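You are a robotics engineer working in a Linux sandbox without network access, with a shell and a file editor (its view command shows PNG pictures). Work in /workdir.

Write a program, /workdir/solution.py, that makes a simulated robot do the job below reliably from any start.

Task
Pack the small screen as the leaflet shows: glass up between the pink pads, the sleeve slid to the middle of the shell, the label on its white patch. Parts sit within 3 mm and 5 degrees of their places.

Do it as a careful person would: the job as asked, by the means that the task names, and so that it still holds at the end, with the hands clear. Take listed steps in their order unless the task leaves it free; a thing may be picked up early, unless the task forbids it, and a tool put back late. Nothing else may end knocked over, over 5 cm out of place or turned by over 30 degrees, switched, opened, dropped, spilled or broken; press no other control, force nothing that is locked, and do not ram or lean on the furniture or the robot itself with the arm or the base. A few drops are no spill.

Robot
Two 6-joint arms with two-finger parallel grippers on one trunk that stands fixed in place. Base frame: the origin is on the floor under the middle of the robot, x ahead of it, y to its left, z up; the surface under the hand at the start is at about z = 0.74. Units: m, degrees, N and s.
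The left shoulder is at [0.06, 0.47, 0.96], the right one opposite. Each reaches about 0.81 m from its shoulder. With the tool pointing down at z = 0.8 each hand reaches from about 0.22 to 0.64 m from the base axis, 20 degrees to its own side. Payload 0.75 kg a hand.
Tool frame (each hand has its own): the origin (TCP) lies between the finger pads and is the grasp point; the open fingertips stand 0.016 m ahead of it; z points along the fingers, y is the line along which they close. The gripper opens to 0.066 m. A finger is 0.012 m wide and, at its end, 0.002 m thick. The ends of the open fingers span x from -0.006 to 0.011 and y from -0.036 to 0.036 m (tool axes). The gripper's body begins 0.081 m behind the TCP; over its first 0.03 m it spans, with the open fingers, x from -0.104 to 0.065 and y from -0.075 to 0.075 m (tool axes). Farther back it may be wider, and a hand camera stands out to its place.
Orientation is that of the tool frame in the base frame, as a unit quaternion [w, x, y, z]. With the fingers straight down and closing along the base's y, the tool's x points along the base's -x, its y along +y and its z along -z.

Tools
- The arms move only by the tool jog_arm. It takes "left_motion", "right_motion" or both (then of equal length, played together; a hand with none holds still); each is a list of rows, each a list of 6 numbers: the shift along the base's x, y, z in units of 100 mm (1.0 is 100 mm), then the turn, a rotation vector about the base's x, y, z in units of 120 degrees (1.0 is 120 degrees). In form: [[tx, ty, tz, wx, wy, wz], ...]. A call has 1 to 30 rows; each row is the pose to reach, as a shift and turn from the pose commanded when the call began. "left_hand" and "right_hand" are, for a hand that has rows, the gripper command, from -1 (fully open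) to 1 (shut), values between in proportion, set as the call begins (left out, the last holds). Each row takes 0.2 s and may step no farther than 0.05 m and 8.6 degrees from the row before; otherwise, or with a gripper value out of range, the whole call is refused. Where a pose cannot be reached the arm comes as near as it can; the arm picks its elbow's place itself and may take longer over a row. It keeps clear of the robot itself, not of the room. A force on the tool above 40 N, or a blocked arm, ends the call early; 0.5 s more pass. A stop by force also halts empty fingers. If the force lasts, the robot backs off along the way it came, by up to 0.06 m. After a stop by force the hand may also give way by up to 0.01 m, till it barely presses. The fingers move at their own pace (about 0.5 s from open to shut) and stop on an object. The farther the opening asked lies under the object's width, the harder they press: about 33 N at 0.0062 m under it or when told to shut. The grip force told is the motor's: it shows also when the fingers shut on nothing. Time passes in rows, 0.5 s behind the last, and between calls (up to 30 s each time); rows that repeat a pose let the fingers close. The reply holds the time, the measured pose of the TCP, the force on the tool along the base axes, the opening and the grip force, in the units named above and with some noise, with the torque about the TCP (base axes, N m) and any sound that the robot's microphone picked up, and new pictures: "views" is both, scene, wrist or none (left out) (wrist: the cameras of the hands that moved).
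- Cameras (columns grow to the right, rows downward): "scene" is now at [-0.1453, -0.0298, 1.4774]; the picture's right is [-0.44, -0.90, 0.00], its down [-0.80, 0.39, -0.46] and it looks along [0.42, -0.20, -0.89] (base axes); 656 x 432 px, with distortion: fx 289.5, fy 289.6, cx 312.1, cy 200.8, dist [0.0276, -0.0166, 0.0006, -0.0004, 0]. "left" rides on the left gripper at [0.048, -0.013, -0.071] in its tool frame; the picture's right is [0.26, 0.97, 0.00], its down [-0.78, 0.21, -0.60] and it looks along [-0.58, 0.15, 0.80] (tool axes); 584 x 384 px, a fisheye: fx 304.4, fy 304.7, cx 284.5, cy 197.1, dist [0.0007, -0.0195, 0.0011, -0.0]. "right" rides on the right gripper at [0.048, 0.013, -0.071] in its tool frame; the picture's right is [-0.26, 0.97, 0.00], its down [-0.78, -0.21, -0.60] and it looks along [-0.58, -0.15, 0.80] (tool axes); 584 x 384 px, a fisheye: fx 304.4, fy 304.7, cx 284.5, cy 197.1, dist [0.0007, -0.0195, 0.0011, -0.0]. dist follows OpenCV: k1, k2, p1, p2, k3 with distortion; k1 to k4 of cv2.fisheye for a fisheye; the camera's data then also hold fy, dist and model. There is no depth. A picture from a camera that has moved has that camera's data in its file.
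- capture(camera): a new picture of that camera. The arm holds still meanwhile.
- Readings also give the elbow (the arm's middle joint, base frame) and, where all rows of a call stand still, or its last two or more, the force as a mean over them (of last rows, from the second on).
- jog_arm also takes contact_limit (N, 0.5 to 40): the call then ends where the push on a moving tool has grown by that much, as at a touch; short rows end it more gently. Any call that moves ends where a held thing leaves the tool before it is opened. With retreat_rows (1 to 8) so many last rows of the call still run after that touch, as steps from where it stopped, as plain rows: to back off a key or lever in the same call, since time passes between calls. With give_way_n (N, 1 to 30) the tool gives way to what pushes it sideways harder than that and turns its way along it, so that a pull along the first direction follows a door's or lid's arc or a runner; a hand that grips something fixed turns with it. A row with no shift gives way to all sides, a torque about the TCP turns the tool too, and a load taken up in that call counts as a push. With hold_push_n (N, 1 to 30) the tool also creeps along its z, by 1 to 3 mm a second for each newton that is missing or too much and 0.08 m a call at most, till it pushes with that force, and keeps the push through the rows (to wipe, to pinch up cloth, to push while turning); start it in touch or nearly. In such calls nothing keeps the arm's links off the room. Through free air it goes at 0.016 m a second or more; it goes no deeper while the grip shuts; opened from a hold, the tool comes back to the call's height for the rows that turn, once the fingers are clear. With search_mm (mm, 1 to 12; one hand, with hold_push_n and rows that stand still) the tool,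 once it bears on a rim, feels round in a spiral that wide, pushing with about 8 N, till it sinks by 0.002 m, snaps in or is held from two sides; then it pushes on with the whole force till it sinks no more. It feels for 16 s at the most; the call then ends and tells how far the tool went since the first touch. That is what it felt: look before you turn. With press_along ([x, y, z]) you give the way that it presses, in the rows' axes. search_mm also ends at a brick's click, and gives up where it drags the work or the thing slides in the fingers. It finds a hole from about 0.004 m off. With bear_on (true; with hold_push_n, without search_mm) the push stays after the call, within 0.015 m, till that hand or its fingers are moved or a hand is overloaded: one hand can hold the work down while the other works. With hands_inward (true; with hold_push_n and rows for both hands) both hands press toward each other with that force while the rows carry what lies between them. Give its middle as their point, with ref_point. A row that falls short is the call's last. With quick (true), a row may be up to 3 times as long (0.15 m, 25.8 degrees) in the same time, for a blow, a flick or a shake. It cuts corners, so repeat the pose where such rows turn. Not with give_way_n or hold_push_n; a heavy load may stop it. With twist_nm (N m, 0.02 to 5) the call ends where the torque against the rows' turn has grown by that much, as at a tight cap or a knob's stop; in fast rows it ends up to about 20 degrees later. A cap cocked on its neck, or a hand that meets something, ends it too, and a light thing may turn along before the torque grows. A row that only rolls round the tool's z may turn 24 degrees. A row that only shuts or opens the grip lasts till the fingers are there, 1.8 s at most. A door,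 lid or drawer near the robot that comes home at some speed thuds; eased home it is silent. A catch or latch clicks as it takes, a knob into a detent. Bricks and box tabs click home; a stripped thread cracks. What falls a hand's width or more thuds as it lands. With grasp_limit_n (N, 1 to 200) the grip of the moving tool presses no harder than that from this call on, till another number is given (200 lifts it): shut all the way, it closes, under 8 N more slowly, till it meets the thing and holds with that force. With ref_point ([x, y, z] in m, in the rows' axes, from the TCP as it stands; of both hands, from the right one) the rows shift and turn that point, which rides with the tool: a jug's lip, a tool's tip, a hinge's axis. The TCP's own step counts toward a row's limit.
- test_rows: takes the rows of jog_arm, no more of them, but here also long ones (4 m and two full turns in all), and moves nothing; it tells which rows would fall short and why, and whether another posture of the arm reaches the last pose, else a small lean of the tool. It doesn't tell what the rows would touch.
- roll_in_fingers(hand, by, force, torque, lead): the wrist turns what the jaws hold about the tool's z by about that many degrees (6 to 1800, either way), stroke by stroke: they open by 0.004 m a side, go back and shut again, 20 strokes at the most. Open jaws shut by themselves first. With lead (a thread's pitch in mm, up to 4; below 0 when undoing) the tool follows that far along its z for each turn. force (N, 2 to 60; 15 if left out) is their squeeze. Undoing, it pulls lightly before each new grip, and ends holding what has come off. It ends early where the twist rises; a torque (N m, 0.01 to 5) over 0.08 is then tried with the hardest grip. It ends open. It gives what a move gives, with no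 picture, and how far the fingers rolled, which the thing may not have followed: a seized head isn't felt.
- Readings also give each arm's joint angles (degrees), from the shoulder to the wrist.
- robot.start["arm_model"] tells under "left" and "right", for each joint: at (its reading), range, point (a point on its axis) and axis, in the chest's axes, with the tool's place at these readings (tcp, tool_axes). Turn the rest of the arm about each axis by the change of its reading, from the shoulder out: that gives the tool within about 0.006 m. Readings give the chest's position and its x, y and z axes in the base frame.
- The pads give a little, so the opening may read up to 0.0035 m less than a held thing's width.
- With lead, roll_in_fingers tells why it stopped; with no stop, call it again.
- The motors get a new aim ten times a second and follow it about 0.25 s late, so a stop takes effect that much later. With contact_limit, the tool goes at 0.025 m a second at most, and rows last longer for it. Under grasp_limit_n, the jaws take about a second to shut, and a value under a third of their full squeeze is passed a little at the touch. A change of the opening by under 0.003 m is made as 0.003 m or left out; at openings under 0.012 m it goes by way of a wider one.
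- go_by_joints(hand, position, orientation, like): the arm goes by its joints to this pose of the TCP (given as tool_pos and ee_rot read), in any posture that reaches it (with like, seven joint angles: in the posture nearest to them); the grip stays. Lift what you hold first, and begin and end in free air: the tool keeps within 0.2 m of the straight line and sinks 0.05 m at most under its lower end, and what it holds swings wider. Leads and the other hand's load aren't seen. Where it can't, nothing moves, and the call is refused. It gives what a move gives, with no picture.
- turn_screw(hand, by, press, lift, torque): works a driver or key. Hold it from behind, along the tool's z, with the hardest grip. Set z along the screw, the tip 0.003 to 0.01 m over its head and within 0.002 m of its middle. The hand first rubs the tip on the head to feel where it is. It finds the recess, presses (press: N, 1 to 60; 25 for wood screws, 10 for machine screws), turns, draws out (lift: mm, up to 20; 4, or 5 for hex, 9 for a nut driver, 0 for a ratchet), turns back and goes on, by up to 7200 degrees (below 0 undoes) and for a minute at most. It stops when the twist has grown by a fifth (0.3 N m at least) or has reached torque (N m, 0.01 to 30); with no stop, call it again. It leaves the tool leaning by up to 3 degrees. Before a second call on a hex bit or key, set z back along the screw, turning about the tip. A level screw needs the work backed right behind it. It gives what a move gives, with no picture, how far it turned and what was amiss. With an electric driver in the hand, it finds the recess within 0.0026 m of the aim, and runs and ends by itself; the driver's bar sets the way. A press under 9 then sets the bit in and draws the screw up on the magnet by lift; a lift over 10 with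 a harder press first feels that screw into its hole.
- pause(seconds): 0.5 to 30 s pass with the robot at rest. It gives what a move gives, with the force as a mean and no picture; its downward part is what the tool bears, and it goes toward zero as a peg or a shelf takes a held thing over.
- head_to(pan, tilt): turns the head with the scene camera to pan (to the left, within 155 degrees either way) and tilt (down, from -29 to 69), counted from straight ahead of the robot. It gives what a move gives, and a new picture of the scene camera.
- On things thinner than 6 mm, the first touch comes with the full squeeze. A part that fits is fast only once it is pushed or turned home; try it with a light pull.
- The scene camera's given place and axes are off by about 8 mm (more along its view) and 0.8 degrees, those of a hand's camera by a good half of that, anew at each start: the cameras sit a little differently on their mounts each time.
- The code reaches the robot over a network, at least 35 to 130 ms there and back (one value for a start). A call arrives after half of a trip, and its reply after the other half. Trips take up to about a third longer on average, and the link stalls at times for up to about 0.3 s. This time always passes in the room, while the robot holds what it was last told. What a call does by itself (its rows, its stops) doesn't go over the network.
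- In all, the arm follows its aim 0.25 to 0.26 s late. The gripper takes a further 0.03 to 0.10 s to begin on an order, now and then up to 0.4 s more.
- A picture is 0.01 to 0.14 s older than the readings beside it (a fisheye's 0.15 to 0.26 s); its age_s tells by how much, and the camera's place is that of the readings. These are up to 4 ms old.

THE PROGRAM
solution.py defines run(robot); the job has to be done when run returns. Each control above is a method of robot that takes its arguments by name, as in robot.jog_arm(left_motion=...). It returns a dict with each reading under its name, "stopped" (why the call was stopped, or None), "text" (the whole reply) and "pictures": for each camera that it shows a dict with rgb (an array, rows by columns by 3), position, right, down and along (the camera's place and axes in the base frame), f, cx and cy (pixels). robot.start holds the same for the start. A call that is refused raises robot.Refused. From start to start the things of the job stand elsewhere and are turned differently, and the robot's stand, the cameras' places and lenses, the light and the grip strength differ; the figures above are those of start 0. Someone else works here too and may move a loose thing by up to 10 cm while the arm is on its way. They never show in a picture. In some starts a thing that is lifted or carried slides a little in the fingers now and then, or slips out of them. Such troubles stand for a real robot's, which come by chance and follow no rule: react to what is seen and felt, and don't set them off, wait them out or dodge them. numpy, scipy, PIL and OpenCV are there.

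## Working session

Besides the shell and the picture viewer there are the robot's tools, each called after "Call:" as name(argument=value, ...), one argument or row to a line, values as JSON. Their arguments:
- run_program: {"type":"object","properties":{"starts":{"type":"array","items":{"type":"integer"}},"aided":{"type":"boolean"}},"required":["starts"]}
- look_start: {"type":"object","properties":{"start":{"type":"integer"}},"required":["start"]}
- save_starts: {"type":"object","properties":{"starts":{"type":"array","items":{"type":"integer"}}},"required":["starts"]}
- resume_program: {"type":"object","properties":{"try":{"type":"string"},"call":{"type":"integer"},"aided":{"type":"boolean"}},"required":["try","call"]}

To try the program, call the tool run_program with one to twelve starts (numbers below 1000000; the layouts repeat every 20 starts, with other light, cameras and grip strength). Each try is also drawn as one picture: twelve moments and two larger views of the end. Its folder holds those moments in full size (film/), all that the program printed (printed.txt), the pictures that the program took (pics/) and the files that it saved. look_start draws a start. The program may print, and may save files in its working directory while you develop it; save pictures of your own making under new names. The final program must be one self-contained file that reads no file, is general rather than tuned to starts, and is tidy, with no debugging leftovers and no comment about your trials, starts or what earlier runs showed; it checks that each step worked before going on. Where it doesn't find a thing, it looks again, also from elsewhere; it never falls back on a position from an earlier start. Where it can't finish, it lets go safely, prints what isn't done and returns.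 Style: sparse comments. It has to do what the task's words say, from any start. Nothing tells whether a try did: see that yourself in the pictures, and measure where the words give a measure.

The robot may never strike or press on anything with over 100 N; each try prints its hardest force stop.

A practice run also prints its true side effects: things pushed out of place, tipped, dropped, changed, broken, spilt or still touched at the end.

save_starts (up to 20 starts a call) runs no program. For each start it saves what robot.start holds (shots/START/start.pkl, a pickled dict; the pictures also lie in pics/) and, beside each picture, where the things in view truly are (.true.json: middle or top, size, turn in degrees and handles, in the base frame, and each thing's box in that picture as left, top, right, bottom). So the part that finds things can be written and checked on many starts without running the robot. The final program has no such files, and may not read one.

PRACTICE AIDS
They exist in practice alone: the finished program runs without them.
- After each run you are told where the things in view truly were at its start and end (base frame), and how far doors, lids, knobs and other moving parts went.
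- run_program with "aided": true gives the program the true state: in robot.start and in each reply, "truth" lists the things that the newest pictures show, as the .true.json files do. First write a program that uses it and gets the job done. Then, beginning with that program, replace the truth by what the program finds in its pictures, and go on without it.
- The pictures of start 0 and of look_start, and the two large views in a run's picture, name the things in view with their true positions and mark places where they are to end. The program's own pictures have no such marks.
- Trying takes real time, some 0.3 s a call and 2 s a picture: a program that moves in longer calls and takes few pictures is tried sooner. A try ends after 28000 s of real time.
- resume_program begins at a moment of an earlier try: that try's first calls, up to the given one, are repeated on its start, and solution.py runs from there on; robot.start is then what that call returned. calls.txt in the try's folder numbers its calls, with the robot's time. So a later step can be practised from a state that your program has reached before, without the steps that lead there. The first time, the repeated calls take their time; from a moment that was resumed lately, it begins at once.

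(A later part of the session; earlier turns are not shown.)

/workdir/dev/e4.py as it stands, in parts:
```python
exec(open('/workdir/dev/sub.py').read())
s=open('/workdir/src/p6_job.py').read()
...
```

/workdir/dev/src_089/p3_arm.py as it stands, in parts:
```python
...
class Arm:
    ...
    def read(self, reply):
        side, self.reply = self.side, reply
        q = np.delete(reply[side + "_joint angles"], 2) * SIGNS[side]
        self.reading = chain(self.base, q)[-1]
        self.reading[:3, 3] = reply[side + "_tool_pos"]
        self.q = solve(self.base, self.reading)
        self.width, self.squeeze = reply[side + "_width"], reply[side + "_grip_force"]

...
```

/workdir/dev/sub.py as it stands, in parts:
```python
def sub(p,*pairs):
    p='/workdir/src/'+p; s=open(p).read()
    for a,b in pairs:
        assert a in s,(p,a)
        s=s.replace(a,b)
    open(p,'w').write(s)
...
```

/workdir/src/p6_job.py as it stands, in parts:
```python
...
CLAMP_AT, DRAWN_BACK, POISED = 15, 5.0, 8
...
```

```bash
cd /workdir; cat src/p6_job.py
```

```text
# ---------------------------------------------------------------- the job

POCKET_HALF, DIP = 49.8 * MM, 5
LANE = SHELL_HALF + SLEEVE_HALF + 0.012
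SNUG, STRADDLE, PUSH_WIDTH, PINCH_WIDTH, DAB_WIDTH, LEEWAY = 0.057, 0.048, 0.026, 0.044, 0.013, 0.041
LEANS = ((20, 0), (20, 180), (30, 180), (10, 0), (30, 0), (10, 180), (0, 0), (40, 0), (40, 180))
TAB, PEELED = shift(-38 * MM, 0, BLOCK_H + 0.6 * MM), shift(0.023, 0, 0.045)
# Pressing the label down so many mm from the patch's middle draws its free end back by so many; more if it is steep.
CLAMP_AT, DRAWN_BACK, POISED = 15, 5.0, 8
LETTERS = (6, 35), (-12, 12)
BESIDE = ((0, 0.065), (0, -0.065), (0.12, 0), (0.06, 0.08), (0.06, -0.08), (0.12, -0.04), (-0.04, -0.065))
RIM = ([np.linspace((x, -20, 14), (x, 20, 14), 12) * MM for x in (-51, 51)]
       + [np.linspace((20 * end, y, 14), (48 * end, y, 14), 12) * MM for end in (-1, 1) for y in (-26.2, 26.2)])


def leaning_back(behind, height, lean, flip):
    """The fingertips so many mm behind a thing's middle, the hand leaning away from it."""
    return side_grasp(-behind, height, -lean, 180) if flip else side_grasp(behind, height, lean)


def pinch(swing, flip):
    """The fingertips on the label's tab. They come at it from aside by swing."""
    aside = np.sin(swing * DEG)
    return shift(-5.5 * MM * abs(aside), -4 * MM * aside) @ turn("y", 90) @ turn("x", swing) @ turn("z", flip)


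def scoop(slope, slid=0.0):
    """The fingers at a label that has slid so far: the lower one under the tab, then risen, then both shut on it."""
    tab, height, cos = TAB @ shift(slid), 4 * MM + np.clip(slid, 0, 5 * MM), np.cos(slope * DEG)
    depth = min(14 * MM, (16.5 * MM - slid) / cos)
    touching = tab @ shift(-14 * MM) @ turn("y", slope) @ shift(depth, 0, PINCH_WIDTH / 2)
    shut = tab @ shift(height * np.tan(slope * DEG / 2), 0, height) @ turn("y", slope)
    return shift(z=-3 * MM / cos) @ touching, shift(z=12 * MM * np.sin(slope * DEG)) @ touching, shut


def strain(way):
    """How apt a pinch is to shove the label along its liner instead of lifting the tab."""
    return way[0] + abs(way[1]) / 5


def laying(slope, rise):
    """The label's pinched end over the patch, when the free end is in place and the label rises from there."""
    chord = LABEL_FREE * (1 - ((slope - rise) * DEG) ** 2 / 8)
    free_end = shift(LABEL_HALF + (DRAWN_BACK + 0.17 * (slope - 40)) * MM)
    return free_end @ turn("y", rise) @ shift(-chord) @ turn("y", slope - rise)


def steep(slope):
    """A rise at which the label's free end touches without sticking."""
    return slope / 3 + 17


def dab(along, lean, flip):
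    """The fingertips' lower corners on the patch, so many mm toward the label's free end."""
    return HALF_TURN @ leaning_back(along - 5 * (lean > 0), 0, lean, flip)


class Job(Handler):
    def __init__(self, robot):
        super().__init__(robot)
        self.rest, self.block, first, second, screen, self.shell, self.sleeve, self.label = self.things.values()
        self.parts, self.level, self.caution, self.steepest = [first, screen, second], FLOOR, 0, 40
        self.spot = self.lettering = self.bed = self.slope = self.lean = None

    def get_ready(self):
        for arm in self.arms:
            self.calibrate(arm)
        self.survey(self.rest, self.block, *self.parts, self.shell, self.sleeve)
        for arm in self.arms:
            self.find(self.shell, arm)
        for thing in (self.sleeve, self.block, self.rest):
            self.find(thing)
        # The trunk hides the table's near edge from the head.
        self.view_from(self.left, np.array([0.25, -0.05, TABLE_Z]), 0.16, -90)
        self.chart(self.last_view)
        note('table', self.tabletop.points[self.tabletop.vertices].round(3).tolist())
        self.block.home = self.block.pose
        first, _, second = self.parts
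        if first.pose is not None and second.pose is not None and first.pose[1, 3] > second.pose[1, 3]:
            first.name, second.name = second.name, first.name
            self.parts.reverse()

    # ------------------------------------------------------------ where to work

    def is_free(self, T, half, *but, side=0.04):
        """Whether a strip of table is free; unless told, it is as wide as the open fingers."""
        points = carry(T, np.mgrid[-half:half:9j, -side:side:5j, 0.003:0.003:1j].reshape(3, -1).T)
        edges = self.tabletop.equations
        return (points[:, 0].min() > TABLE_AREA[0] and (points[:, :2] @ edges[:, :2].T + edges[:, 2]).max() < 0
                and all(body.distance(there, points).min() > 0.012 for body, there in self.scenery(*but)))

    @staticmethod
    def facing(T, way=(0.3, -1, 0)):
        """The pose, or its half turn, that points that way: from the left arm toward the right, unless told."""
        return T if T[:3, 0] @ way > 0 else T @ HALF_TURN

    def bearing(self, x, y):
        return np.arctan2(y - self.left.base[1, 3], x - self.left.base[0, 3]) / DEG

    def spots(self, near_x, near_y):
        """Places on the table about in line with the left arm, those near a point first."""
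        spots = itertools.product(np.arange(0.24, 0.47, 0.02), np.arange(-0.27, 0.16, 0.02), range(-30, 41, 10))
        spots = sorted(spots, key=lambda s: np.hypot(s[0] - near_x, s[1] - near_y) + 0.004 * abs(s[2]))
        return [flat(x, y, self.bearing(x, y) + swing) for x, y, swing in spots]

    def can_load_at(self, spot, lean):
        return (abs(yaw_of(spot) - self.bearing(*spot[:2, 3])) < 25
                and self.suits(self.left, spot @ side_grasp(3, FLOOR + 2 * MM, lean), OPEN, (self.shell,), 5))

    def can_finish_at(self, spot, pinches, margin=5, side=1):
        """Whether the sleeve can be slid on and labelled, from the shell's right (side 1) or left (side -1)."""
        pusher, lane = (self.left, spot @ shift(LANE)) if side > 0 else (self.right, spot @ HALF_TURN @ shift(LANE))
        return (self.is_free(lane, SHELL_HALF, self.shell, self.sleeve) and self.plan_slide(lane, pusher, LANE, margin)
                and self.plan_move(self.sleeve, lane, (self.shell,), margin=margin - 2)
                and any(self.peelings(self.patch(lane), pinches, margin)))

    def drag(self, top, ways, thing, *inside):
        """Slides a thing along the first way that suits, by the fingertips on its top."""
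        here, things = flat(*thing.pose[:2, 3], yaw_of(thing.pose)), (thing, *inside)
        arms = [arm for arm in self.by_distance(here) if not arm.held]
        ways = (way for way in ways if self.is_free(way @ here, SHELL_HALF, *things, side=0.03))
        for way, arm, lean in ((way, arm, lean) for way in ways for arm in arms for lean in LEANS):
            touch = flat(*here[:2, 3], 180) @ leaning_back(8, top, *lean)
            if all(self.suits(arm, T @ touch, PUSH_WIDTH, things, 1) for T in (shift(-0.008), way)):
                note('drag', arm.side, lean, sv(way), sv(thing.pose))
                self.park(self.other(arm))
                self.travel(arm, shift(z=0.05) @ touch)
                self.confirm(arm, thing)
                arm.open_to(PUSH_WIDTH)
                self.poise(arm, touch, 3, 8 * MM)
                arm.press(touch[2, 3], 3 * MM)
                arm.trace([shift(*share * way[:2, 3], -4 * MM) @ touch for share in np.linspace(0, 1, 20)])
                note('dragged', sv(arm.pose), arm.reply[arm.side + '_ft_force'])
                arm.lift(0.03)
                arm.open_to(OPEN)
                for each in things:
                    self.put(each, way @ each.pose, each.spread(20, 10))
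                self.find(thing)
                return

    def draw_out(self, thing, top):
        """Slides a thing outward if it lies too near the trunk for any grip."""
        x, grasps = thing.pose[0, 3], itertools.product(self.arms, side_grasps(thing))
        if x < 0.26 and not any(self.can_grip(arm, thing, grasp, OPEN, 1) for arm, grasp in grasps):
            sides = (0, -0.04, 0.04, -0.08, 0.08, -0.12, 0.12)
            self.drag(top, (shift(to - x, aside) for aside in sides for to in (0.295, 0.275)), thing)

    def drag_pack(self, suitable):
        """Slides the sleeve, with the shell in it, to the nearest place where its patch lies suitably."""
        ways = sorted(itertools.product(np.arange(-0.08, 0.13, 0.02), np.arange(-0.14, 0.15, 0.02)), key=norm)
        ways = (shift(*way) for way in ways if norm(way) > 0.01 and suitable(shift(*way) @ self.patch()))
        inside = inv(self.sleeve.pose) @ self.shell.pose
        self.drag(SLEEVE_H, ways, self.sleeve, self.shell)
        self.put(self.shell, self.sleeve.pose @ inside, self.shell.spread(3, 2))

    def bring_shell(self, suitable):
        """Leaves the shell where it is or moves it to the handiest suitable spot. Tells whether there is one."""
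        shell, here = self.shell, self.facing(self.shell.pose)
        if self.is_free(here, SHELL_HALF + 0.01, shell) and suitable(here):
            self.spot = here
            return True
        for spot in self.spots(0.28, 0.01):
            if self.is_free(spot, SHELL_HALF + 0.01, shell) and suitable(spot) and self.plan_move(shell, spot):
                self.spot = spot
                self.move(shell, spot)
                return True
        return False

    def arrange_for_loading(self):
        """The shell has to be in line with the left arm, at best where the rest of the job can be done, too."""
        if self.spot is not None and is_near(self.spot, self.facing(self.shell.pose), 0.012, 6):
            return
        self.draw_out(self.shell, self.level)
        pinches = self.pinches(4)
        for finish, lean in itertools.product((True, False), (DIP, DIP + 10, DIP + 20)):
            if self.bring_shell(lambda T: self.can_load_at(T, lean) and (not finish or self.can_finish_at(T, pinches))):
                return
        raise Trouble("there is no room to load the shell")

    def arrange_for_finishing(self):
        """Tells on which side of the shell the sleeve is to lie."""
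        self.draw_out(self.shell, self.level)
        self.draw_out(self.sleeve, SLEEVE_H)
        pinches = self.pinches(3) or self.pinches(0)
        for side in (1, -1):
            if self.can_finish_at(self.facing(self.shell.pose), pinches, 2 + self.caution, side):
                return side
        for margin, side in itertools.product((5, 2, 1), (1, -1)):
            if self.bring_shell(lambda T: self.can_finish_at(T, pinches, margin + self.caution, side)):
                return side
        self.caution, self.steepest = 0, min(self.steepest + 5, 55)
        raise Trouble("there is no room to slide the sleeve and label it")

    # ------------------------------------------------------------ pads and screen

    def cover(self, arm, part):
        """How much of the pocket has the part's colour in a hand's last picture."""
        self.aim(self.last_view, arm, self.shell, part)
        inside = np.mgrid[-44:45:4, -20:21:4, 4:5].reshape(3, -1).T * MM + [0, 0, self.level]
        colour = "pink" if part.kind is PAD else "dark"
        return self.last_view.share(colour, carry(self.expect(arm, self.shell)[0], inside))[0]

    def is_seated(self, arm, part):
        """Whether the pocket shows the part's colour, and the whole rim lies bare around it."""
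        shell, unseen = self.shell, list(RIM)
        for height, swing in ((0.05, 0), (0.07, 60), (0.07, -60), (0.1, 0)):
            if not self.view_from(arm, shell.pose[:3, 3], height, yaw_of(arm.pose @ DOWN) + swing, shell):
                continue
            cover, T = self.cover(arm, part), self.expect(arm, shell)[0]
            rims = [self.last_view.share("grey", carry(T, strip)) for strip in unseen]
            note('seat', part.name, 'share %.2f' % cover, ' '.join('%.2f/%d' % r for r in rims))
            if cover < 0.5 or any(count > 5 and bare < 0.3 for bare, count in rims):
                return False
            unseen = [strip for strip, (bare, count) in zip(unseen, rims) if count <= 5 or bare < 0.75]
            if not unseen:
                return True
        return False

    def dipped(self, arm):
        """The pocket's frame, tilted to bring down the end that is nearer to an arm."""
        return self.facing(self.shell.pose, (self.shell.pose - arm.base)[:3, 3]) @ shift(z=self.level) @ turn("y", -DIP)

    def insert(self, arm, part, there):
        """The end that leads on the shoulder's arc goes in first and draws the shell into line."""
        shell, outward = self.shell, self.dipped(arm)[:3, 0]
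        facing = inv(shell.pose) @ self.facing(shell.pose, outward)
        end = inv(there) @ self.facing(there, outward) @ shift(-49 * MM)

        def over(height, inside):
            low_end = shell.pose @ facing @ shift(inside - POCKET_HALF, 0, SHELL_H + height)
            return low_end @ turn("y", -DIP) @ inv(end) @ inv(arm.grip)

        beside = [over(height, 0) @ shift(y=0.032 * np.sign(arm.mount[1, 3])) for height in (0.01, 0.025, 0.045, 0.065)]
        self.travel(arm, next((T for T in beside if self.room(arm, T, bodies=[]) > 9 * MM), beside[-1]), 0.025)
        self.confirm(arm, shell, part)
        if arm.pose[2, 3] > over(0.018, 0)[2, 3]:
            arm.go(over(0.018, 0), 0.008)
        arm.go(over(0.007, 0), 0.008)
        for attempt in range(3):
            self.refine(arm, shell)
            point = (arm.grip @ end)[:3, 3]
            way = arm.levers(point)[:, 1]
            gate = shift(*way * 2 * MM / way[2]) @ over(0, 1.8 * MM)
            if attempt == 0:
                arm.go(gate, 0.005)
            note('gate', sv(inv(shell.pose @ facing) @ arm.pose @ arm.grip @ end))
            arm.settle(gate, (0.8, 0.25, 1) if attempt else (2, 1, 1.5), point, np.c_[shell.pose[:3, :2], unit(way)])
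        note('gate', sv(inv(shell.pose @ facing) @ arm.pose @ arm.grip @ end))
        arm.sink_to(TABLE_Z + self.level + max(MM, arm.pose[2, 3] - carry(arm.pose, point)[2] - 0.5 * MM))
        note('down', sv(inv(shell.pose @ facing) @ arm.pose @ arm.grip))
        self.loosen(shell, 3)
        shell.look = "loaded"
        self.release(arm, 0.06)
        arm.open_to(OPEN)

    def put_aside(self, part, landmark, opening):
        """Lays a part that is hard to get at on the bare table. The hand leans less than it, to clear the table."""
        roll = np.arcsin(part.pose[2, 1]) / DEG
        low_edge = shift(y=-np.sign(roll) * GRIPS[part.kind].width / 2)
        spots = [T for T in self.spots(*part.pose[:2, 3]) if self.is_free(T, 0.05, part)]
        spots.sort(key=lambda T: not (self.can_load_at(T, 0) or self.can_load_at(T, 20)))
        spots = [T @ half @ shift(z=4 * MM) for T in spots[:100] for half in (np.eye(4), HALF_TURN)]
        for grasp, less, arm in itertools.product(side_grasps(part, (3, 20, -14, 35, -35)),
                                                  (0.5, 0.6, 0.7, 0.8, 0.35, 0), self.arms):
            askew = low_edge @ turn("x", -less * roll) @ inv(low_edge) @ grasp
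            if self.can_grip(arm, part, shift(z=MM) @ askew, opening, 1):
< truncated lines 269-496 >
...     push = next((T for T in pushes if self.suits(arm, block.pose @ T, STRADDLE, (block,), 1)), None)
            note('room', here, there, way * 1000, push is not None and sv(push))
            if here <= max(there, 42) or way < 5 * MM or push is None or not self.is_free(goal, 0.04, block):
                return
            self.travel(arm, shift(z=0.05) @ block.pose @ push)
            self.confirm(arm, block)
            arm.open_to(STRADDLE)
            arm.go(block.pose @ push, 0.008)
            # Rising meanwhile keeps the fingers from pressing the block to the table.
            for beyond in (0, 5 * MM, 10 * MM):
                ahead, _, risen = (inv(block.pose) @ arm.pose - push)[:3, 3]
                if ahead < way - 3 * MM:
                    arm.go(block.pose @ shift(way + beyond, 0, risen + 8 * MM) @ push, 0.004)
                    note('pushed', sv(inv(block.pose @ push) @ arm.pose), arm.reply['right_ft_force'])
            arm.go(shift(*-8 * MM * goal[:3, 0]) @ arm.pose, 0.004)
            arm.lift(0.04)
            arm.open_to(OPEN)
            self.put(block, goal, block.spread(20, 10))
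            self.find(block, arm)

    def peelings(self, patch, pinches, margin):
        """Those of the pinches with which the label can also be laid."""
        can_lay = functools.lru_cache(None)(lambda *hold: self.plan_laying(patch, pinch(*hold), margin))
        return (way for way in pinches if can_lay(*way[1:]))

    def plan_laying(self, patch, hold, margin=1):
        """The label's slope, and the lean of the left hand that holds it down. Steep slopes are a last resort."""
        but, pack = (self.shell, self.sleeve, self.label), [(SLEEVE, patch @ shift(z=-SLEEVE_H - 2 * MM))]
        for slope in range(40, 66 if margin < 2 else 46, 5):
            touch, laid = (patch @ laying(slope, rise) @ hold for rise in (slope, steep(slope)))
            poses, beside = (touch, laid, shift(*-0.03 * patch[:3, 0]) @ laid), [(hand_body(13), laid)]
            if (self.room(self.right, laid, DAB_WIDTH, but, pack) > 0
                    and all(self.suits(self.right, T, DAB_WIDTH, but, margin) for T in poses)):
                for lean in itertools.product((35, 30, 40, 25, 20), (0, 180)):
                    T = patch @ dab(CLAMP_AT, *lean)
                    if (self.suits(self.left, T, DAB_WIDTH, but, margin)
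                            and self.room(self.left, T, DAB_WIDTH, bodies=beside) > (margin - 6) * MM / 2):
                        return slope, lean
        return None

    def find_label(self):
        """How far the label has slid along its liner; None if it is not on the block."""
        arm = self.right
        self.find(self.block, arm)
        tab = self.expect(arm, self.block)[0] @ TAB
        if self.lettering is None:
            self.lettering = self.last_view.flatten(tab, *LETTERS)
        seen = self.read_label(arm, arm.camera @ tab @ shift(8 * MM))
        return None if seen is None else (inv(arm.camera @ tab) @ seen)[0, 3]

    def peel(self):
        """Lifts the tab with the lower finger, and keeps that one in place while the hand closes."""
        arm, block, slid = self.right, self.block, self.find_label()
        if slid is None:
            raise Trouble("the label is not on its block")
        arm.open_to(PINCH_WIDTH)
        ways = (way for margin in (3, 0) for way in self.peelings(self.patch(), self.pinches(margin), margin))
        for slope, *way in ways:
            hold, (under, risen, shut) = pinch(*way), scoop(slope, slid)
            if self.route(arm, block.pose @ under @ hold @ shift(z=-0.03)):
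                break
        else:
            pinches = self.pinches(3) or self.pinches(0)
            self.drag_pack(lambda patch: any(self.peelings(patch, pinches, 5)))
            self.steepest = min(self.steepest + 5, 55)
            raise Trouble("the label is out of reach")
        note('pinch', slope, way, slid * 1000)
        self.travel(arm, block.pose @ under @ hold @ shift(z=-0.03))
        for back in (0.013, 0):
            self.confirm(arm, block)
            arm.go(block.pose @ under @ hold @ shift(z=-back), 0.006)
        arm.settle(block.pose @ under @ hold, (1.2, 1.2, 1.2), angles=(2, 2, 2))
        arm.picture()  #dev
        arm.go(block.pose @ risen @ hold, 0.004)
        arm.picture()  #dev
        for width in (0.028, DAB_WIDTH):
            arm.open_to(width)
            arm.go(block.pose @ shut @ shift(z=(width - DAB_WIDTH) / 2) @ hold, 0.004)
        arm.settle(block.pose @ shut @ hold, (1.2, 1.2, 1.2), angles=(2, 2, 2))
        arm.picture()  #dev
        arm.open_to(0, 20)
        arm.held, arm.grip = self.label, inv(hold)
        arm.go(block.pose @ PEELED @ shut @ hold, 0.004)
        arm.picture()  #dev

    def see_label(self, slope):
        """Shows the label to the left camera, against the table, and measures how it stands in the fingers."""
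        left, right, patch, looks = self.left, self.right, self.patch(), 0
        for (rise, distance), (x, y) in itertools.product(((0.012, 0.06), (0.035, 0.06), (0.035, 0.085)), BESIDE):
            there = patch @ shift(x, y, rise) @ laying(slope, slope)
            showing = there @ inv(right.grip)
            bodies = self.scenery() + [(hand_body(0), showing), (LABEL, there)]
            T = self.viewpoint(left, carry(there, [LABEL_FREE / 2, 0, 0]), distance, yaw_of(patch) + 180, bodies)
            if T is None or right.ease(showing) < 0 or self.room(right, showing, bodies=self.scenery()) < 5 * MM:
                continue
            self.park(left)
            self.travel(right, showing, 0.025)
            self.travel(left, T)
            self.look(left)
            view = self.last_view
            self.aim(view, left, self.label)
            guess = slide_search(view, LABEL, inv(view.pose) @ right.pose @ right.grip, 8 * MM, 6)
            for loose in (1, 10):
                fit = Fit(view, LABEL, guess, spread_of(4, 4, 0.05 * loose, 0.3 * loose, 5), (9, 7, 5, 3, 2, 2))
                note('label q %.2f n %d' % (fit.quality, fit.count), sv(inv(right.grip) @ inv(right.pose) @ view.pose @ fit.T))
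                if fit.good:
                    right.grip = inv(right.pose) @ view.pose @ fit.T
                    self.lettering = view.flatten(fit.T, *LETTERS)
                    return True
            looks += 1
            if looks == 4:
                break
        return False

    def laying_plan(self):
        hold = inv(self.right.grip)
        plan = self.plan_laying(self.patch(), hold, -2)
        if plan is None:
            self.drag_pack(lambda patch: self.plan_laying(patch, hold, 4))
            raise Trouble("the label cannot be brought to its patch")
        return plan

    def sight(self, arm):
        """The patch in a hand's frame, from the hand's last picture alone."""
        self.aim(self.last_view, arm, self.sleeve)
        guess = self.expect(arm, self.sleeve)[0]
        fit = Fit(self.last_view, self.sleeve.body, guess, spread_of(2, 2, 2, 0.3, 0.5))
        note('sight', arm.side, 'q %.2f n %d' % (fit.quality, fit.count), sv(inv(guess) @ fit.T))
        return inv(arm.pose) @ self.patch(arm.pose @ arm.camera @ (fit.T if fit.quality > 0.8 else guess))

    def read_label(self, arm, guess):
        """The label's pose in a hand's frame, by its lettering in the last picture and in the guess's plane."""
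        tries = [guess @ shift(0.02) @ turn("z", yaw) for yaw in range(-12, 13)]
        scores = np.array([cv2.matchTemplate(self.last_view.flatten(inv(arm.camera) @ T, (-24, 25), (-22, 22)),
                                             self.lettering, cv2.TM_CCOEFF_NORMED) for T in tries])
        best, x, y = np.unravel_index(scores.argmax(), scores.shape)
        note('read %.2f' % scores.max(), sv(inv(guess) @ tries[best] @ shift((x / 2 - 30) * MM, (y / 2 - 10) * MM)))
        return tries[best] @ shift((x / 2 - 30) * MM, (y / 2 - 10) * MM) if scores.max() > 0.55 else None

    def bring_label(self):
        """Peels the label and measures it over its patch."""
        left, right, sleeve = self.left, self.right, self.sleeve
        self.find(sleeve, left)
        if not right.held:
            self.peel()
        slope, lean = self.laying_plan()

        def over(patch, height):
            return shift(z=height * MM) @ patch @ laying(slope, slope) @ inv(right.grip)

        self.park(left)
        self.travel(right, over(self.patch(), 14), 0.025)
        self.look(right)
        if not self.see_label(slope) and self.find_label() is not None:
            right.held = None
            raise Trouble("the label is still on its block")
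        slope, lean = self.slope, self.lean = self.laying_plan()
        note('lay', slope, lean)
        self.park(left)
        self.travel(right, over(self.patch(), 10), 0.025)
        self.travel(left, shift(z=0.045) @ self.patch() @ dab(40, *lean))
        # The right camera sees the label edge on and the left one face on, each together with the patch.
        self.look(right)
        from_right = self.sight(right)
        self.confirm(left, sleeve)
        across = self.sight(left) @ inv(from_right)
        seen = self.read_label(left, across @ right.grip)
        if seen is None:
            raise Trouble("the label does not show over its patch")
        right.grip, self.bed = inv(across) @ seen, right.pose @ from_right

    def lay_label(self):
        """The right hand sets the free end down steeply, where it still slides; the left one holds it down."""
        left, right, lean = self.left, self.right, self.lean
        laid, clamp = self.bed @ laying(self.slope, steep(self.slope)), self.patch() @ dab(CLAMP_AT, *lean)

        def steady(*within):
            right.settle(laid @ inv(right.grip), within, carry(right.grip, [0.02, 0, 0]), laid[:3, :3], (1, 1, 1))
            right.play([right.relaxed()] * 2)
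            note('poised', sv(inv(laid) @ right.pose @ right.grip))

        left.open_to(DAB_WIDTH)
        if right.held:
            right.go(shift(z=0.001) @ laid @ inv(right.grip), 0.005)
            steady(0.5, 0.6, 0.7)
        self.poise(left, clamp, 1, POISED * MM)
        if right.held:
            right.read(left.reply)
            steady(0.7, 0.9, 1)
            left.press(clamp[2, 3], 4 * MM)
            note('dab', (inv(self.patch()) @ (left.pose - clamp))[:3, 3] * 1000, left.reply['left_ft_force'])
            right.read(left.reply)
            note('tacked', sv(inv(laid) @ right.pose @ right.grip))
            right.open_to(DAB_WIDTH)
            right.held = None
        left.press(clamp[2, 3], 3 * MM)
        note('dab', (inv(self.patch()) @ (left.pose - clamp))[:3, 3] * 1000, left.reply['left_ft_force'])
        right.go(shift(*carry(self.bed, [-0.035, 0, 0.008]) - self.bed[:3, 3]) @ right.pose, 0.003)
        left.go(shift(z=0.045) @ self.patch() @ dab(40, *lean), 0.01)
        left.open_to(OPEN)
        self.loosen(self.sleeve, 3)
        self.confirm(left, self.sleeve)
        if not self.label_shows(left, 8 * MM, 10):
            raise Trouble("the label has not stayed on its patch")

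    def smooth(self):
        """Presses the label on, from its free end to its tab."""
        self.find(self.sleeve, self.left)
        stations, both = (21, 11, 1, -10, -21), (self.shell, self.sleeve)
        for margin, arm, lean in itertools.product((10, 1), self.arms, ((0, 0), (0, 180), *LEANS)):
            if all(self.suits(arm, self.patch() @ dab(x, *lean), DAB_WIDTH, both, margin) for x in stations):
                break
        else:
            raise Trouble("no hand can press the label on")
        self.park(self.other(arm))
        self.hover(arm, self.sleeve, self.patch()[:3, 0], shift(z=SLEEVE_H) @ dab(stations[0], *lean), DAB_WIDTH)
        for along in stations:
            goal = self.patch() @ dab(along, *lean)
            self.poise(arm, goal, 3, 8 * MM)
            arm.press(goal[2, 3], 3 * MM)
            note('smooth', (inv(self.patch()) @ (arm.pose - goal))[:3, 3] * 1000, arm.reply[arm.side + '_ft_force'])
            arm.lift(0.006)
        self.loosen(self.sleeve, 3)

    def label_shows(self, arm, distance, angle):
        """Whether the last picture shows the label so near to its place."""
        patch, middle = self.sight(arm), shift(LABEL_FREE - LABEL_HALF)
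        seen = self.read_label(arm, patch @ inv(middle))
        if seen is not None: print('label', sv(inv(patch) @ seen @ middle))  #dev
        return seen is not None and is_near(patch, seen @ middle, distance, angle)

    def inspect(self):
        for arm, yaw in ((self.left, 180), (self.right, 0)):
            if (self.view_from(arm, self.patch()[:3, 3], 0.04, yaw_of(self.patch()) + yaw, self.sleeve)
                    and self.label_shows(arm, 3 * MM, 5)):
                return
        raise Trouble("the label does not lie on the middle of its patch")

    # ------------------------------------------------------------ from beginning to end

    def attempt(self, step, tries):
        """Does a step, and begins it anew when it goes wrong."""
        for tries_left in reversed(range(tries)):
            try:
                self.clear_hands()
                return step()
            except Exception as trouble:
                note('TROUBLE', trouble); isinstance(trouble, Trouble) or note(traceback.format_exc())
                if not tries_left:
                    raise
                print(f"Trying again, since {trouble}.")

    def withdraw(self):
        """Lets go of everything and takes the hands out of the way."""
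        with contextlib.suppress(Trouble, self.robot.Refused):
            self.clear_hands()
        for arm in self.arms:
            with contextlib.suppress(Trouble, self.robot.Refused):
                arm.open_to(OPEN)
                arm.held = None
                arm.lift(0.02)
                self.park(arm)


def run(robot):
    job = Job(robot)
    steps = {"finding the things": job.get_ready,
             "making room at the label's block": job.make_room,
             "laying the first pad in": lambda: job.load(job.parts[0]),
             "laying the screen in": lambda: job.load(job.parts[1]),
             "laying the second pad in": lambda: job.load(job.parts[2]),
             "sliding the sleeve on": job.slide,
             "bringing the label to its patch": job.bring_label,
             "laying the label down": job.lay_label,
             "pressing the label on": job.smooth,
             "checking the sleeve": lambda: job.slide((2.2, 2.2, 2.5)),
             "checking the label": job.inspect}
    for name, step in list(steps.items()):
        try:
            job.attempt(step, 3 if step in (job.lay_label, job.inspect) else 15)
        except Exception as trouble:
            note(traceback.format_exc())
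            print(f"Stopped: {trouble}. Not done: {', '.join(steps)}.")
            break
        del steps[name]
    job.withdraw()
```

```bash
cd /workdir/dev; python mk22.py "CLAMP_AT,DRAWN_BACK,POISED=21,2.2,9;SEED=1;FULL=1" $(cat R22); sed -n 269,496p ../src/p6_job.py
```

```text
089_start107 467; 086_start120 396; 089_start103 453; 089_start102 402; 086_start124 383; 085_start94 403; 2131 solution.py

                spot = next((T for T in spots if self.suits(arm, T @ grasp, OPEN, (part,), 1)), None)
                if spot is not None:
                    note('aside', arm.side, less, sv(grasp), sv(inv(self.shell.pose) @ part.pose), landmark.name)
                    self.clasp(arm, part, askew, landmark, opening)
                    arm.held, arm.grip, part.home = part, inv(grasp), spot
                    arm.lift(0.02)
                    self.loosen(self.shell, 3)
                    self.travel(arm, spot @ grasp, 0.025)
                    self.release(arm, OPEN)
                    return True
        return False

    def fell_into_place(self, part):
        """Sees what has become of a part that was lost near the shell. One that is perched on the rim is put aside."""
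        shell, self.shell.look = self.shell, "loaded"
        self.loosen(shell, 3)
        self.put(part, part.pose, part.spread(20, 10))
        seen = self.view_from(self.left, part.pose[:3, 3], 0.11, 0, part)
        self.find(shell, self.left)
        if self.is_seated(self.left, part):
            return True
        beside = seen and (np.abs(inv(shell.pose) @ part.pose)[:2, 3] > (8 * MM, 5 * MM)).any()
        if self.cover(self.left, part) > 0.8 and not beside:
            # In the pocket its edges cannot be told from the walls', so the hand goes by the shell.
            self.put(part, shell.pose @ shift(z=self.level + 3.5 * MM), part.spread(20, 10))
            self.put_aside(part, shell, OPEN)
        return False

    def fetch(self, part):
        """Takes up a part, after putting it aside or the shell away if it lies badly."""
        for _ in range(3):
            self.find(part)
            self.draw_out(part, part.pose[2, 3] - TABLE_Z + 3 * MM)
            plans = (self.plan_move(part, self.dipped(arm), (self.shell,), [arm]) for arm in self.arms)
            plan = next(filter(None, plans), None)
            if (plan is None or tilt_of(part.pose) > 4) and self.put_aside(part, part, SNUG):
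                self.put(part, part.pose, part.spread(20, 10))
            elif plan is None:
                self.spot = None
                self.arrange_for_loading()
            else:
                arm, grasp, there = plan
                note("plan", arm.side, sv(grasp), sv(inv(self.shell.pose) @ part.pose))
                self.take(arm, part, grasp)
                return arm, there
        raise Trouble(f"no hand can bring the {part.name} to the shell")

    def load(self, part):
        """Lays a pad or the screen into the shell."""
        near = part.pose is not None and norm((part.pose - self.shell.pose)[:2, 3]) < 0.12
        if not (near and self.fell_into_place(part)):
            if not near:
                self.find(self.shell, self.left if self.spot is not None else None)
                self.arrange_for_loading()
            arm, there = self.fetch(part)
            self.insert(arm, part, there)
            if not self.is_seated(arm, part):
                raise Trouble(f"the {part.name} does not lie in the shell")
        self.level += SCREEN_H if part.kind is SCREEN else PAD_H
        part.pose, self.shell.body = None, shell_body(self.level)

    # ------------------------------------------------------------ sleeve

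    def plan_slide(self, lane, pusher, distance, margin=0):
        """How one hand holds the sleeve down while the other pushes the shell along the lane's x into it."""
        holder, both = self.other(pusher), (self.shell, self.sleeve)
        holds = [HALF_TURN @ leaning_back(34, SLEEVE_H, *lean) for lean in LEANS]
        holds = [hold for hold in holds if self.suits(holder, lane @ hold, PUSH_WIDTH, both, margin)]
        for push in (leaning_back(SHELL_HALF / MM + 7.6 - lean / 10, 3.5 * MM, lean, flip) for lean, flip in LEANS):
            if all(self.suits(pusher, lane @ shift(-d) @ push, PUSH_WIDTH, both, margin) for d in (0, distance + 0.01)):
                for hold in holds:
                    if self.room(pusher, lane @ push, PUSH_WIDTH, bodies=[(hand_body(26), lane @ hold)]) > 2 * MM:
                        return hold, push
        return None

    def hover(self, arm, thing, way, pose, width=PUSH_WIDTH):
        """Measures a thing that points a given way from above a pose on it; then the fingers close in."""
        arm.open_to(OPEN)
        self.travel(arm, shift(z=0.05) @ self.facing(thing.pose, way) @ pose)
        self.confirm(arm, thing)
        arm.open_to(width)
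        return self.facing(thing.pose, way) @ pose

    def patch_is_gone(self, arm):
        """Whether a hand's last picture shows something else where the white patch is expected."""
        self.aim(self.last_view, arm, self.sleeve)
        points = np.mgrid[-24:25:4, -14:15:4, 17:18].reshape(3, -1).T * MM
        white, count = self.last_view.share("bright", carry(self.expect(arm, self.sleeve)[0], points))
        return count > 10 and white < 0.4

    def push_home(self, pusher, way, hold, push, lead):
        shell, sleeve, holder = self.shell, self.sleeve, self.other(pusher)
        note('lane', sv(inv(self.facing(sleeve.pose, way)) @ self.facing(shell.pose, way)), sv(hold), sv(push))
        self.park(pusher)
        goal = self.hover(holder, sleeve, way, hold)
        self.poise(holder, goal, 3, 8 * MM)
        holder.press(goal[2, 3], 3 * MM)
        note('press', sv(inv(goal) @ holder.pose), holder.reply[holder.side + '_ft_force'])
        self.loosen(sleeve, 1.5)
        T, entered = self.overlap()
        if entered:
            start = self.hover(pusher, sleeve, way, shift(-abs(T[0, 3]) - 0.006) @ push)
        else:
            start = self.hover(pusher, shell, way, shift(-0.006) @ push)
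        if self.patch_is_gone(pusher):
            raise Trouble("the sleeve is not under the holding hand")
        self.descend(pusher, start, 1.5)
        holder.read(pusher.reply)
        lane, held_at = self.facing(sleeve.pose, way), holder.pose
        note('lane', sv(inv(lane) @ self.facing(shell.pose, way)))

        def home():
            holder.read(pusher.reply)
            return lane @ shift((holder.pose - held_at)[:3, 3] @ lane[:3, 0])

        def to_go():
            return -(inv(home()) @ pusher.pose @ inv(push))[0, 3]

        for d in (100, 85, 65, 45, 25, 12, 5):
            if to_go() > (d + 3) * MM:
                pusher.go(home() @ shift(-d * MM) @ push, 0.004)
                note('push', d, sv(inv(lane) @ pusher.pose @ inv(push)), 'holder', sv(inv(lane) @ home()), pusher.reply[pusher.side + '_ft_force'], pusher.reply[holder.side + '_ft_force'])
        # Near the end, the pushing hand's own camera tells how far its fingers are from the sleeve.
        sleeve.pose = home() @ inv(lane) @ sleeve.pose
        shell.pose = home() @ shift(-min(to_go(), abs(T[0, 3])), 0, 0.6 * MM)
        self.loosen(sleeve, 2)
        self.look(pusher, sleeve)
        lane, held_at = self.facing(sleeve.pose, way) @ shift(lead), holder.pose
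        for _ in range(12):
            if to_go() > 0.5 * MM and is_near(held_at, holder.pose, 4 * MM, 3):
                pusher.shove(lane[:3, 0] * min(0.8 * to_go(), 3 * MM))
                note('shove', sv(inv(lane) @ pusher.pose @ inv(push)), 'holder', sv(inv(lane) @ home()))
        self.put(shell, self.facing(sleeve.pose) @ shift(z=0.6 * MM), shell.spread(2, 2))
        pusher.go(shift(*-0.012 * lane[:3, 0]) @ shift(z=0.002) @ pusher.pose, 0.005)
        self.loosen(sleeve, 2)
        for arm in (pusher, holder):
            arm.lift(0.03)
            arm.open_to(OPEN)

    def overlap(self):
        """The shell's pose in the sleeve's frame, and whether it has entered."""
        lane = self.facing(self.sleeve.pose)
        T = inv(lane) @ self.facing(self.shell.pose, lane[:3, 0])
        return T, abs(T[0, 3]) < SHELL_HALF + SLEEVE_HALF - 3 * MM and abs(T[1, 3]) < 5 * MM

    def gauge(self):
        """Measures sleeve and shell anew."""
        shell, sleeve, (before, entered) = self.shell, self.sleeve, self.overlap()
        self.find(sleeve)
        if not entered:
            self.find(shell, self.left)
            return self.overlap()
        self.put(shell, self.facing(sleeve.pose) @ shift(before[0, 3], 0, 0.6 * MM), spread_of(4, 1, 0.5, 0.1, 1))
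        for yaw, arm in itertools.product((0, 60, -60), (self.right, self.left)):
            if self.view_from(arm, sleeve.pose[:3, 3], 0.09, yaw, sleeve, shell):
                return self.overlap()
        raise Trouble("the shell does not show in the sleeve")

    def line_up(self, side):
        """Sets the sleeve down with its mouth before the shell's end."""
        lead, planned = 0, self.facing(self.shell.pose)
        for attempt in range(4):
            T = self.overlap()[0]
            gap, aside = carry(inv(T), [-side * SLEEVE_HALF, 0, 0])[:2] * (side, 1) - (SHELL_HALF, 0)
            note('line', sv(T), gap * 1000, aside * 1000)
            if abs(aside) < 1.8 * MM and abs(yaw_of(T)) < 3 and 0 < gap < 0.02:
                return
            lead -= np.clip(0.7 * aside, -2 * MM, 2 * MM) * (attempt > 0)
            self.move(self.sleeve, self.facing(self.shell.pose) @ shift(side * LANE, lead))
            self.find(self.shell, self.left)
            if not is_near(planned, self.facing(self.shell.pose), 8 * MM, 4):
                raise Trouble("the shell has moved")
        raise Trouble("the sleeve does not come into line")

    def slide(self, limits=(1.5, 1.5, 2, 2.4)):
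        """Pushes the shell into the sleeve until both ends stand out alike."""
        if not self.gauge()[1]:
            self.line_up(self.arrange_for_finishing())
        last, lead = None, 0
        for limit in limits:
            offset = self.overlap()[0][0, 3]
            note('offset', sv(self.overlap()[0]))
            pusher = self.left if offset < 0 else self.right
            way = -np.sign(offset) * self.facing(self.sleeve.pose)[:3, 0]
            lane = self.facing(self.sleeve.pose, way)
            plan = self.plan_slide(lane, pusher, abs(offset)) or self.plan_slide(lane, pusher, abs(offset), -3)
            if abs(offset) < (limit if plan else 2.7) * MM:
                return
            if plan is None:
                self.caution += 2
                raise Trouble("the hands have no room to slide the sleeve")
            last, lead = pusher, (lead + MM) * (pusher is last)
            self.push_home(pusher, way, *plan, lead)
            if not self.gauge()[1]:
                break
        raise Trouble("the sleeve is not at the shell's middle")

    # ------------------------------------------------------------ label

    def patch(self, sleeve=None):
        """The patch's frame. Its x points to the left hand, as the label's free end will."""
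        return self.facing(self.sleeve.pose if sleeve is None else sleeve) @ HALF_TURN @ shift(z=SLEEVE_H)

    def pinches(self, margin, block=None):
        """The slopes, swings and flips with which the right hand can peel the label, the gentlest first."""
        arm, others = self.right, self.scenery(self.block, self.shell, self.sleeve)
        block = self.block.pose if block is None else block

        def works(slope, swing, flip):
            hold, (under, _, shut) = pinch(swing, flip), scoop(slope)
            stages = [(block @ under @ hold @ shift(z=-back), PINCH_WIDTH) for back in (0, 0.03)]
            stages += [(block @ T @ hold, DAB_WIDTH) for T in (shut, PEELED @ shut)]
            return all(arm.ease(T) > margin and self.room(arm, T, width, bodies=others) > margin * MM
                       and arm.keeps_posture(T, stages[0][0]) for T, width in stages)

        ways = itertools.product(range(35, self.steepest + 1, 5), (0, 20, -20, 35, -35), (90, -90))
        return sorted((way for way in ways if works(*way)), key=strain)

    def make_room(self):
        """Pushes the block a little outward if the trunk is in the way of a gentle pinch. The tab is straddled."""
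        arm, block = self.right, self.block
        goal = block.home @ shift(LEEWAY)
        self.find(block, arm)
        for _ in range(3):
            here, there = (min(map(strain, self.pinches(3, T)), default=99) for T in (block.pose, goal))
            way = (inv(block.pose) @ goal)[0, 3]
            pushes = (leaning_back(52 - 0.4 * lean, 0.02, lean, 0) for lean in (20, 10, 0))
            push = next((T for T in pushes if self.suits(arm, block.pose @ T, STRADDLE, (block,), 1)), None)
```

Call:
resume_program(
  try="089_start102",
  call=402,
)

```text
start 102: the program ran to its end; ended at 791 s after 106 calls; force stops 0; side effects: none; picture: runs/093_start102/film.png
truly, at the start (base frame, m): moulded screen shell middle [0.364, -0.063, 0.747], turned -175.0 degrees; foam pad middle [0.392, 0.128, 0.756], turned -21.0 degrees; small phone screen middle [0.427, 0.216, 0.756], turned -21.0 degrees; foam pad middle [0.462, 0.305, 0.756], turned -21.0 degrees; card sleeve middle [0.43, -0.239, 0.749], turned -26.0 degrees; sleeve label middle [0.416, -0.428, 0.785], turned 11.0 degrees; ribbed pad rest middle [0.427, 0.216, 0.747], turned -111.0 degrees; label block middle [0.443, -0.423, 0.762], turned -79.0 degrees; sleeve leaflet middle [0.689, -0.027, 0.873], turned -86.0 degrees
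truly, at the end (base frame, m): moulded screen shell middle [0.349, -0.087, 0.748], turned 116.0 degrees; foam pad middle [0.349, -0.087, 0.752], turned -64.0 degrees; card sleeve middle [0.349, -0.088, 0.749], turned 116.0 degrees; sleeve label middle [0.348, -0.087, 0.757], turned 116.0 degrees; label block middle [0.442, -0.423, 0.762], turned -79.0 degrees; ribbed pad rest middle [0.427, 0.216, 0.747], turned -111.0 degrees; sleeve leaflet middle [0.689, -0.027, 0.873], turned -86.0 degrees
label (0.5 0.1 -0.0 | 0.0 0.0 -1.0)
label (1.0 -0.0 -0.0 | -0.0 0.0 -0.0)
```

Call:
resume_program(
  try="086_start124",
  call=383,
)

```text
start 124: the program ran to its end; ended at 787 s after 92 calls; force stops 0; side effects: none; picture: runs/094_start124/film.png
truly, at the start (base frame, m): moulded screen shell middle [0.437, -0.071, 0.747], turned -48.0 degrees; foam pad middle [0.436, 0.07, 0.756], turned 12.0 degrees; small phone screen middle [0.416, 0.162, 0.756], turned 12.0 degrees; foam pad middle [0.395, 0.255, 0.756], turned 12.0 degrees; card sleeve middle [0.284, -0.12, 0.749], turned -118.0 degrees; sleeve label middle [0.31, -0.373, 0.785], turned -10.0 degrees; ribbed pad rest middle [0.416, 0.162, 0.747], turned -78.0 degrees; label block middle [0.337, -0.378, 0.762], turned -100.0 degrees; sleeve leaflet middle [0.672, -0.158, 0.873], turned -77.0 degrees
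truly, at the end (base frame, m): moulded screen shell middle [0.356, -0.069, 0.748], turned 119.0 degrees; foam pad middle [0.356, -0.068, 0.752], turned -61.0 degrees; card sleeve middle [0.357, -0.069, 0.749], turned 119.0 degrees; sleeve label middle [0.355, -0.068, 0.757], turned 118.0 degrees; ribbed pad rest middle [0.416, 0.162, 0.747], turned -78.0 degrees; label block middle [0.371, -0.384, 0.762], turned -100.0 degrees; sleeve leaflet middle [0.672, -0.158, 0.873], turned -77.0 degrees
label (1.0 0.6 -0.0 | 0.0 0.0 -1.0)
label (1.0 -0.0 -0.0 | -0.0 0.0 0.0)
```

Call:
resume_program(
  try="085_start94",
  call=403,
)

```text
start 94: the program ran to its end; ended at 812 s after 112 calls; force stops 0; side effects: none; picture: runs/095_start94/film.png
truly, at the start (base frame, m): moulded screen shell middle [0.365, 0.033, 0.747], turned 177.0 degrees; foam pad middle [0.337, 0.16, 0.756], turned 6.0 degrees; small phone screen middle [0.328, 0.255, 0.756], turned 6.0 degrees; foam pad middle [0.318, 0.349, 0.756], turned 6.0 degrees; card sleeve middle [0.315, -0.069, 0.749], turned 16.0 degrees; sleeve label middle [0.495, -0.255, 0.785], turned 8.0 degrees; ribbed pad rest middle [0.328, 0.255, 0.747], turned -84.0 degrees; label block middle [0.522, -0.251, 0.762], turned -82.0 degrees; sleeve leaflet middle [0.6, 0.032, 0.873], turned -79.0 degrees; sealed ampelvo carton middle [0.717, 0.535, 0.791], turned -93.0 degrees
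truly, at the end (base frame, m): moulded screen shell middle [0.436, -0.084, 0.748], turned -72.0 degrees; foam pad middle [0.436, -0.083, 0.752], turned -72.0 degrees; card sleeve middle [0.436, -0.084, 0.749], turned -72.0 degrees; sleeve label middle [0.436, -0.084, 0.757], turned 106.0 degrees; sleeve leaflet middle [0.6, 0.032, 0.873], turned -79.0 degrees; label block middle [0.521, -0.251, 0.762], turned -82.0 degrees; ribbed pad rest middle [0.328, 0.255, 0.747], turned -84.0 degrees
label (-0.5 0.2 0.0 | 0.0 0.0 -1.0)
label (0.0 0.2 0.0 | 0.0 0.0 -1.0)
```

```bash
cd /workdir/dev; python q24.py 090 090; for r in 093_start102 094_start124 095_start94; do grep -E "smooth|dab" ../runs/$r/notes.txt | cut -c1-140; done
```

```text
090 107 sl 45 res  1.0  0.6 pack -0.9 -0.1 po -0.1 0.3 -0.8 ta -0.1 0.2 -0.7 settle 9 sink 3 -0.2 dab 0.04 -0.97 2.57
091 120 sl 40 res  0.0 -0.5 pack -1.9  0.0 po -0.7 0.2 0.3 ta -0.9 -0.2 0.4 settle 8 sink 3 -0.1 dab -1.97 -2.41 2.21
092 103 sl 40 res -1.0 -1.0 pack -1.9 -0.3 po -0.5 -0.9 0.3 ta -0.6 -1.3 0.5 settle 2 sink 3 0.5 dab -4.87 -0.03 2.5
093 102 sl 40 res  1.0 -0.0 pack -1.2  0.2 po 0.3 -0.0 -0.5 ta 0.7 0.2 -0.0 settle 2 sink 3 -0.1 dab -0.51 0.35 2.12
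094 124 sl 40 res  1.0 -0.0 pack -1.4  0.8 po 0.2 0.6 -0.2 ta 0.8 0.9 0.3 settle 1 sink 3 0.4 dab -1.74 1.79 2.46
095 94 sl 45 res  0.0  0.2 pack -0.7 -0.2 po 0.2 -0.1 -0.2 ta 0.1 -0.5 0.3 settle 2 sink 2 0.2 dab -3.15 -1.41 2.87
CLAMP_AT,DRAWN_BACK,POISED=21,2.2,9 3 mean [ 0.  -0.3] sd [1.   0.82]
CLAMP_AT,DRAWN_BACK,POISED=21,2.2,9;FULL=1 3 mean [0.67 0.07] sd [0.58 0.12]
[53] dab [-0.51  0.35  2.12] [-1.3, 0.8, 5.6]
[55] dab [-0.66  0.32  0.94] [-2.6, 6.2, 10.2]
[78] smooth [ 0.41 -1.44  1.11] [-1.2, 0.8, 4.4]
[84] smooth [-0.53 -0.58  0.95] [-0.8, 2.4, 3.3]
[91] smooth [-0.43 -1.09  1.16] [-1.0, 4.7, 4.5]
[96] smooth [1.66 1.1  0.75] [-2.2, 3.7, 5.0]
[102] smooth [-0.29 -0.04  0.92] [-2.2, 3.0, 3.9]
[40] dab [-1.74  1.79  2.46] [-0.5, 1.2, 5.0]
[42] dab [-2.01  1.74  0.67] [-4.6, 7.0, 10.0]
[61] smooth [-0.    1.4   0.79] [-2.1, 4.6, 5.3]
[67] smooth [0.64 2.34 0.81] [-3.3, 4.1, 4.2]
[75] smooth [-0.83  0.79  0.89] [-0.6, 2.0, 5.1]
[81] smooth [-0.35  1.19  0.75] [-1.4, 4.2, 3.2]
[88] smooth [-2.37  1.07  0.5 ] [-2.4, 4.2, 4.7]
[47] dab [-3.15 -1.41  2.87] [0.1, -0.4, 4.5]
[49] dab [-3.3  -1.38  1.03] [-3.0, 5.0, 6.6]
[77] smooth [ 1.54 -3.11  0.11] [-4.9, -5.1, 3.3]
[84] smooth [ 1.13 -1.62  0.13] [0.2, 0.1, 4.0]
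[91] smooth [ 1.52 -5.16  0.23] [-2.9, -3.4, 3.7]
[96] smooth [ 1.37 -2.11  0.23] [-0.3, -0.9, 5.3]
[103] smooth [ 0.24 -2.96  0.13] [-0.7, 0.2, 4.4]
```

```bash
cd /workdir/src; python - <<'E'
exec(open('/workdir/dev/sub.py').read())
sub('p6_job.py',("CLAMP_AT, DRAWN_BACK, POISED = 15, 5.0, 8","CLAMP_AT, DRAWN_BACK, POISED = 21, 2.0, 9"),("DRAWN_BACK + 0.17 * (slope - 40)","DRAWN_BACK + 0.12 * (slope - 40)"))
E
cd ..; ./build.sh dev/hook.py; cd dev; (OMP_NUM_THREADS=1 timeout 500 python dry.py 0 10 > /tmp/dry_a.txt 2>&1 &) ; OMP_NUM_THREADS=1 timeout 500 python dry.py 10 20 > /tmp/dry_b.txt 2>&1; sleep 5; cut -c1-200 /tmp/dry_a.txt /tmp/dry_b.txt
```

```text
2108 solution.py
0 ok 14s m3 ['pushed', (35, [-35, 90], 0.0)] s40 end(354 -113 -63) 
1 ok 33s m4 [(35, [20, 90], 0.0)] s40 end(302 -199 -79) 
2 ok 13s m3 [(35, [-20, 90], 0.0)] s40 end(350 -113 -65) 
3 ok 10s m3 [(35, [20, 90], 0.0)] s40 end(401 -87 -59) 
4 ok 14s m3 ['pushed', (35, [0, -90], 0.0)] s40 end(380 -87 -60) 
5 ok 13s m2 [(35, [20, -90], 0.0)] s40 end(353 -109 -63) 
6 ok 17s m2 ['pushed', (35, [20, 90], 0.0)] s45 end(329 -184 -75) 
7 ok 16s m2 [(35, [-20, 90], 0.0)] s40 end(294 -66 -84) 
8 ok 14s m3 [(35, [20, 90], 0.0)] s40 end(382 -49 -58) 
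9 ok 12s m2 [(35, [20, 90], 0.0)] s40 end(337 -100 -71) 
10 ok 12s m2 [(35, [0, 90], 0.0)] s40 end(375 -128 -62) 
11 ok 29s m4 [(35, [35, -90], 0.0)] s40 end(313 -112 -55) 
12 ok 12s m2 [(35, [0, 90], 0.0)] s40 end(355 -133 -64) 
13 ok 11s m3 [(35, [0, -90], 0.0)] s40 end(353 -129 -63) 
14 ok 20s m3 [(35, [20, 90], 0.0)] s40 end(436 -107 -82) 
15 ok 15s m3 [(35, [-35, 90], 0.0)] s40 end(326 -181 -77) 
16 ok 17s m2 [(35, [0, 90], 0.0)] s40 end(265 -163 -88) 
17 ok 14s m3 [(35, [20, -90], 0.0)] s40 end(351 -114 -65) 
18 ok 12s m2 [(35, [-20, 90], 0.0)] s45 end(353 -110 -64) 
19 ok 12s m2 [(35, [-35, -90], 0.0)] s40 end(264 -163 -89) 
```

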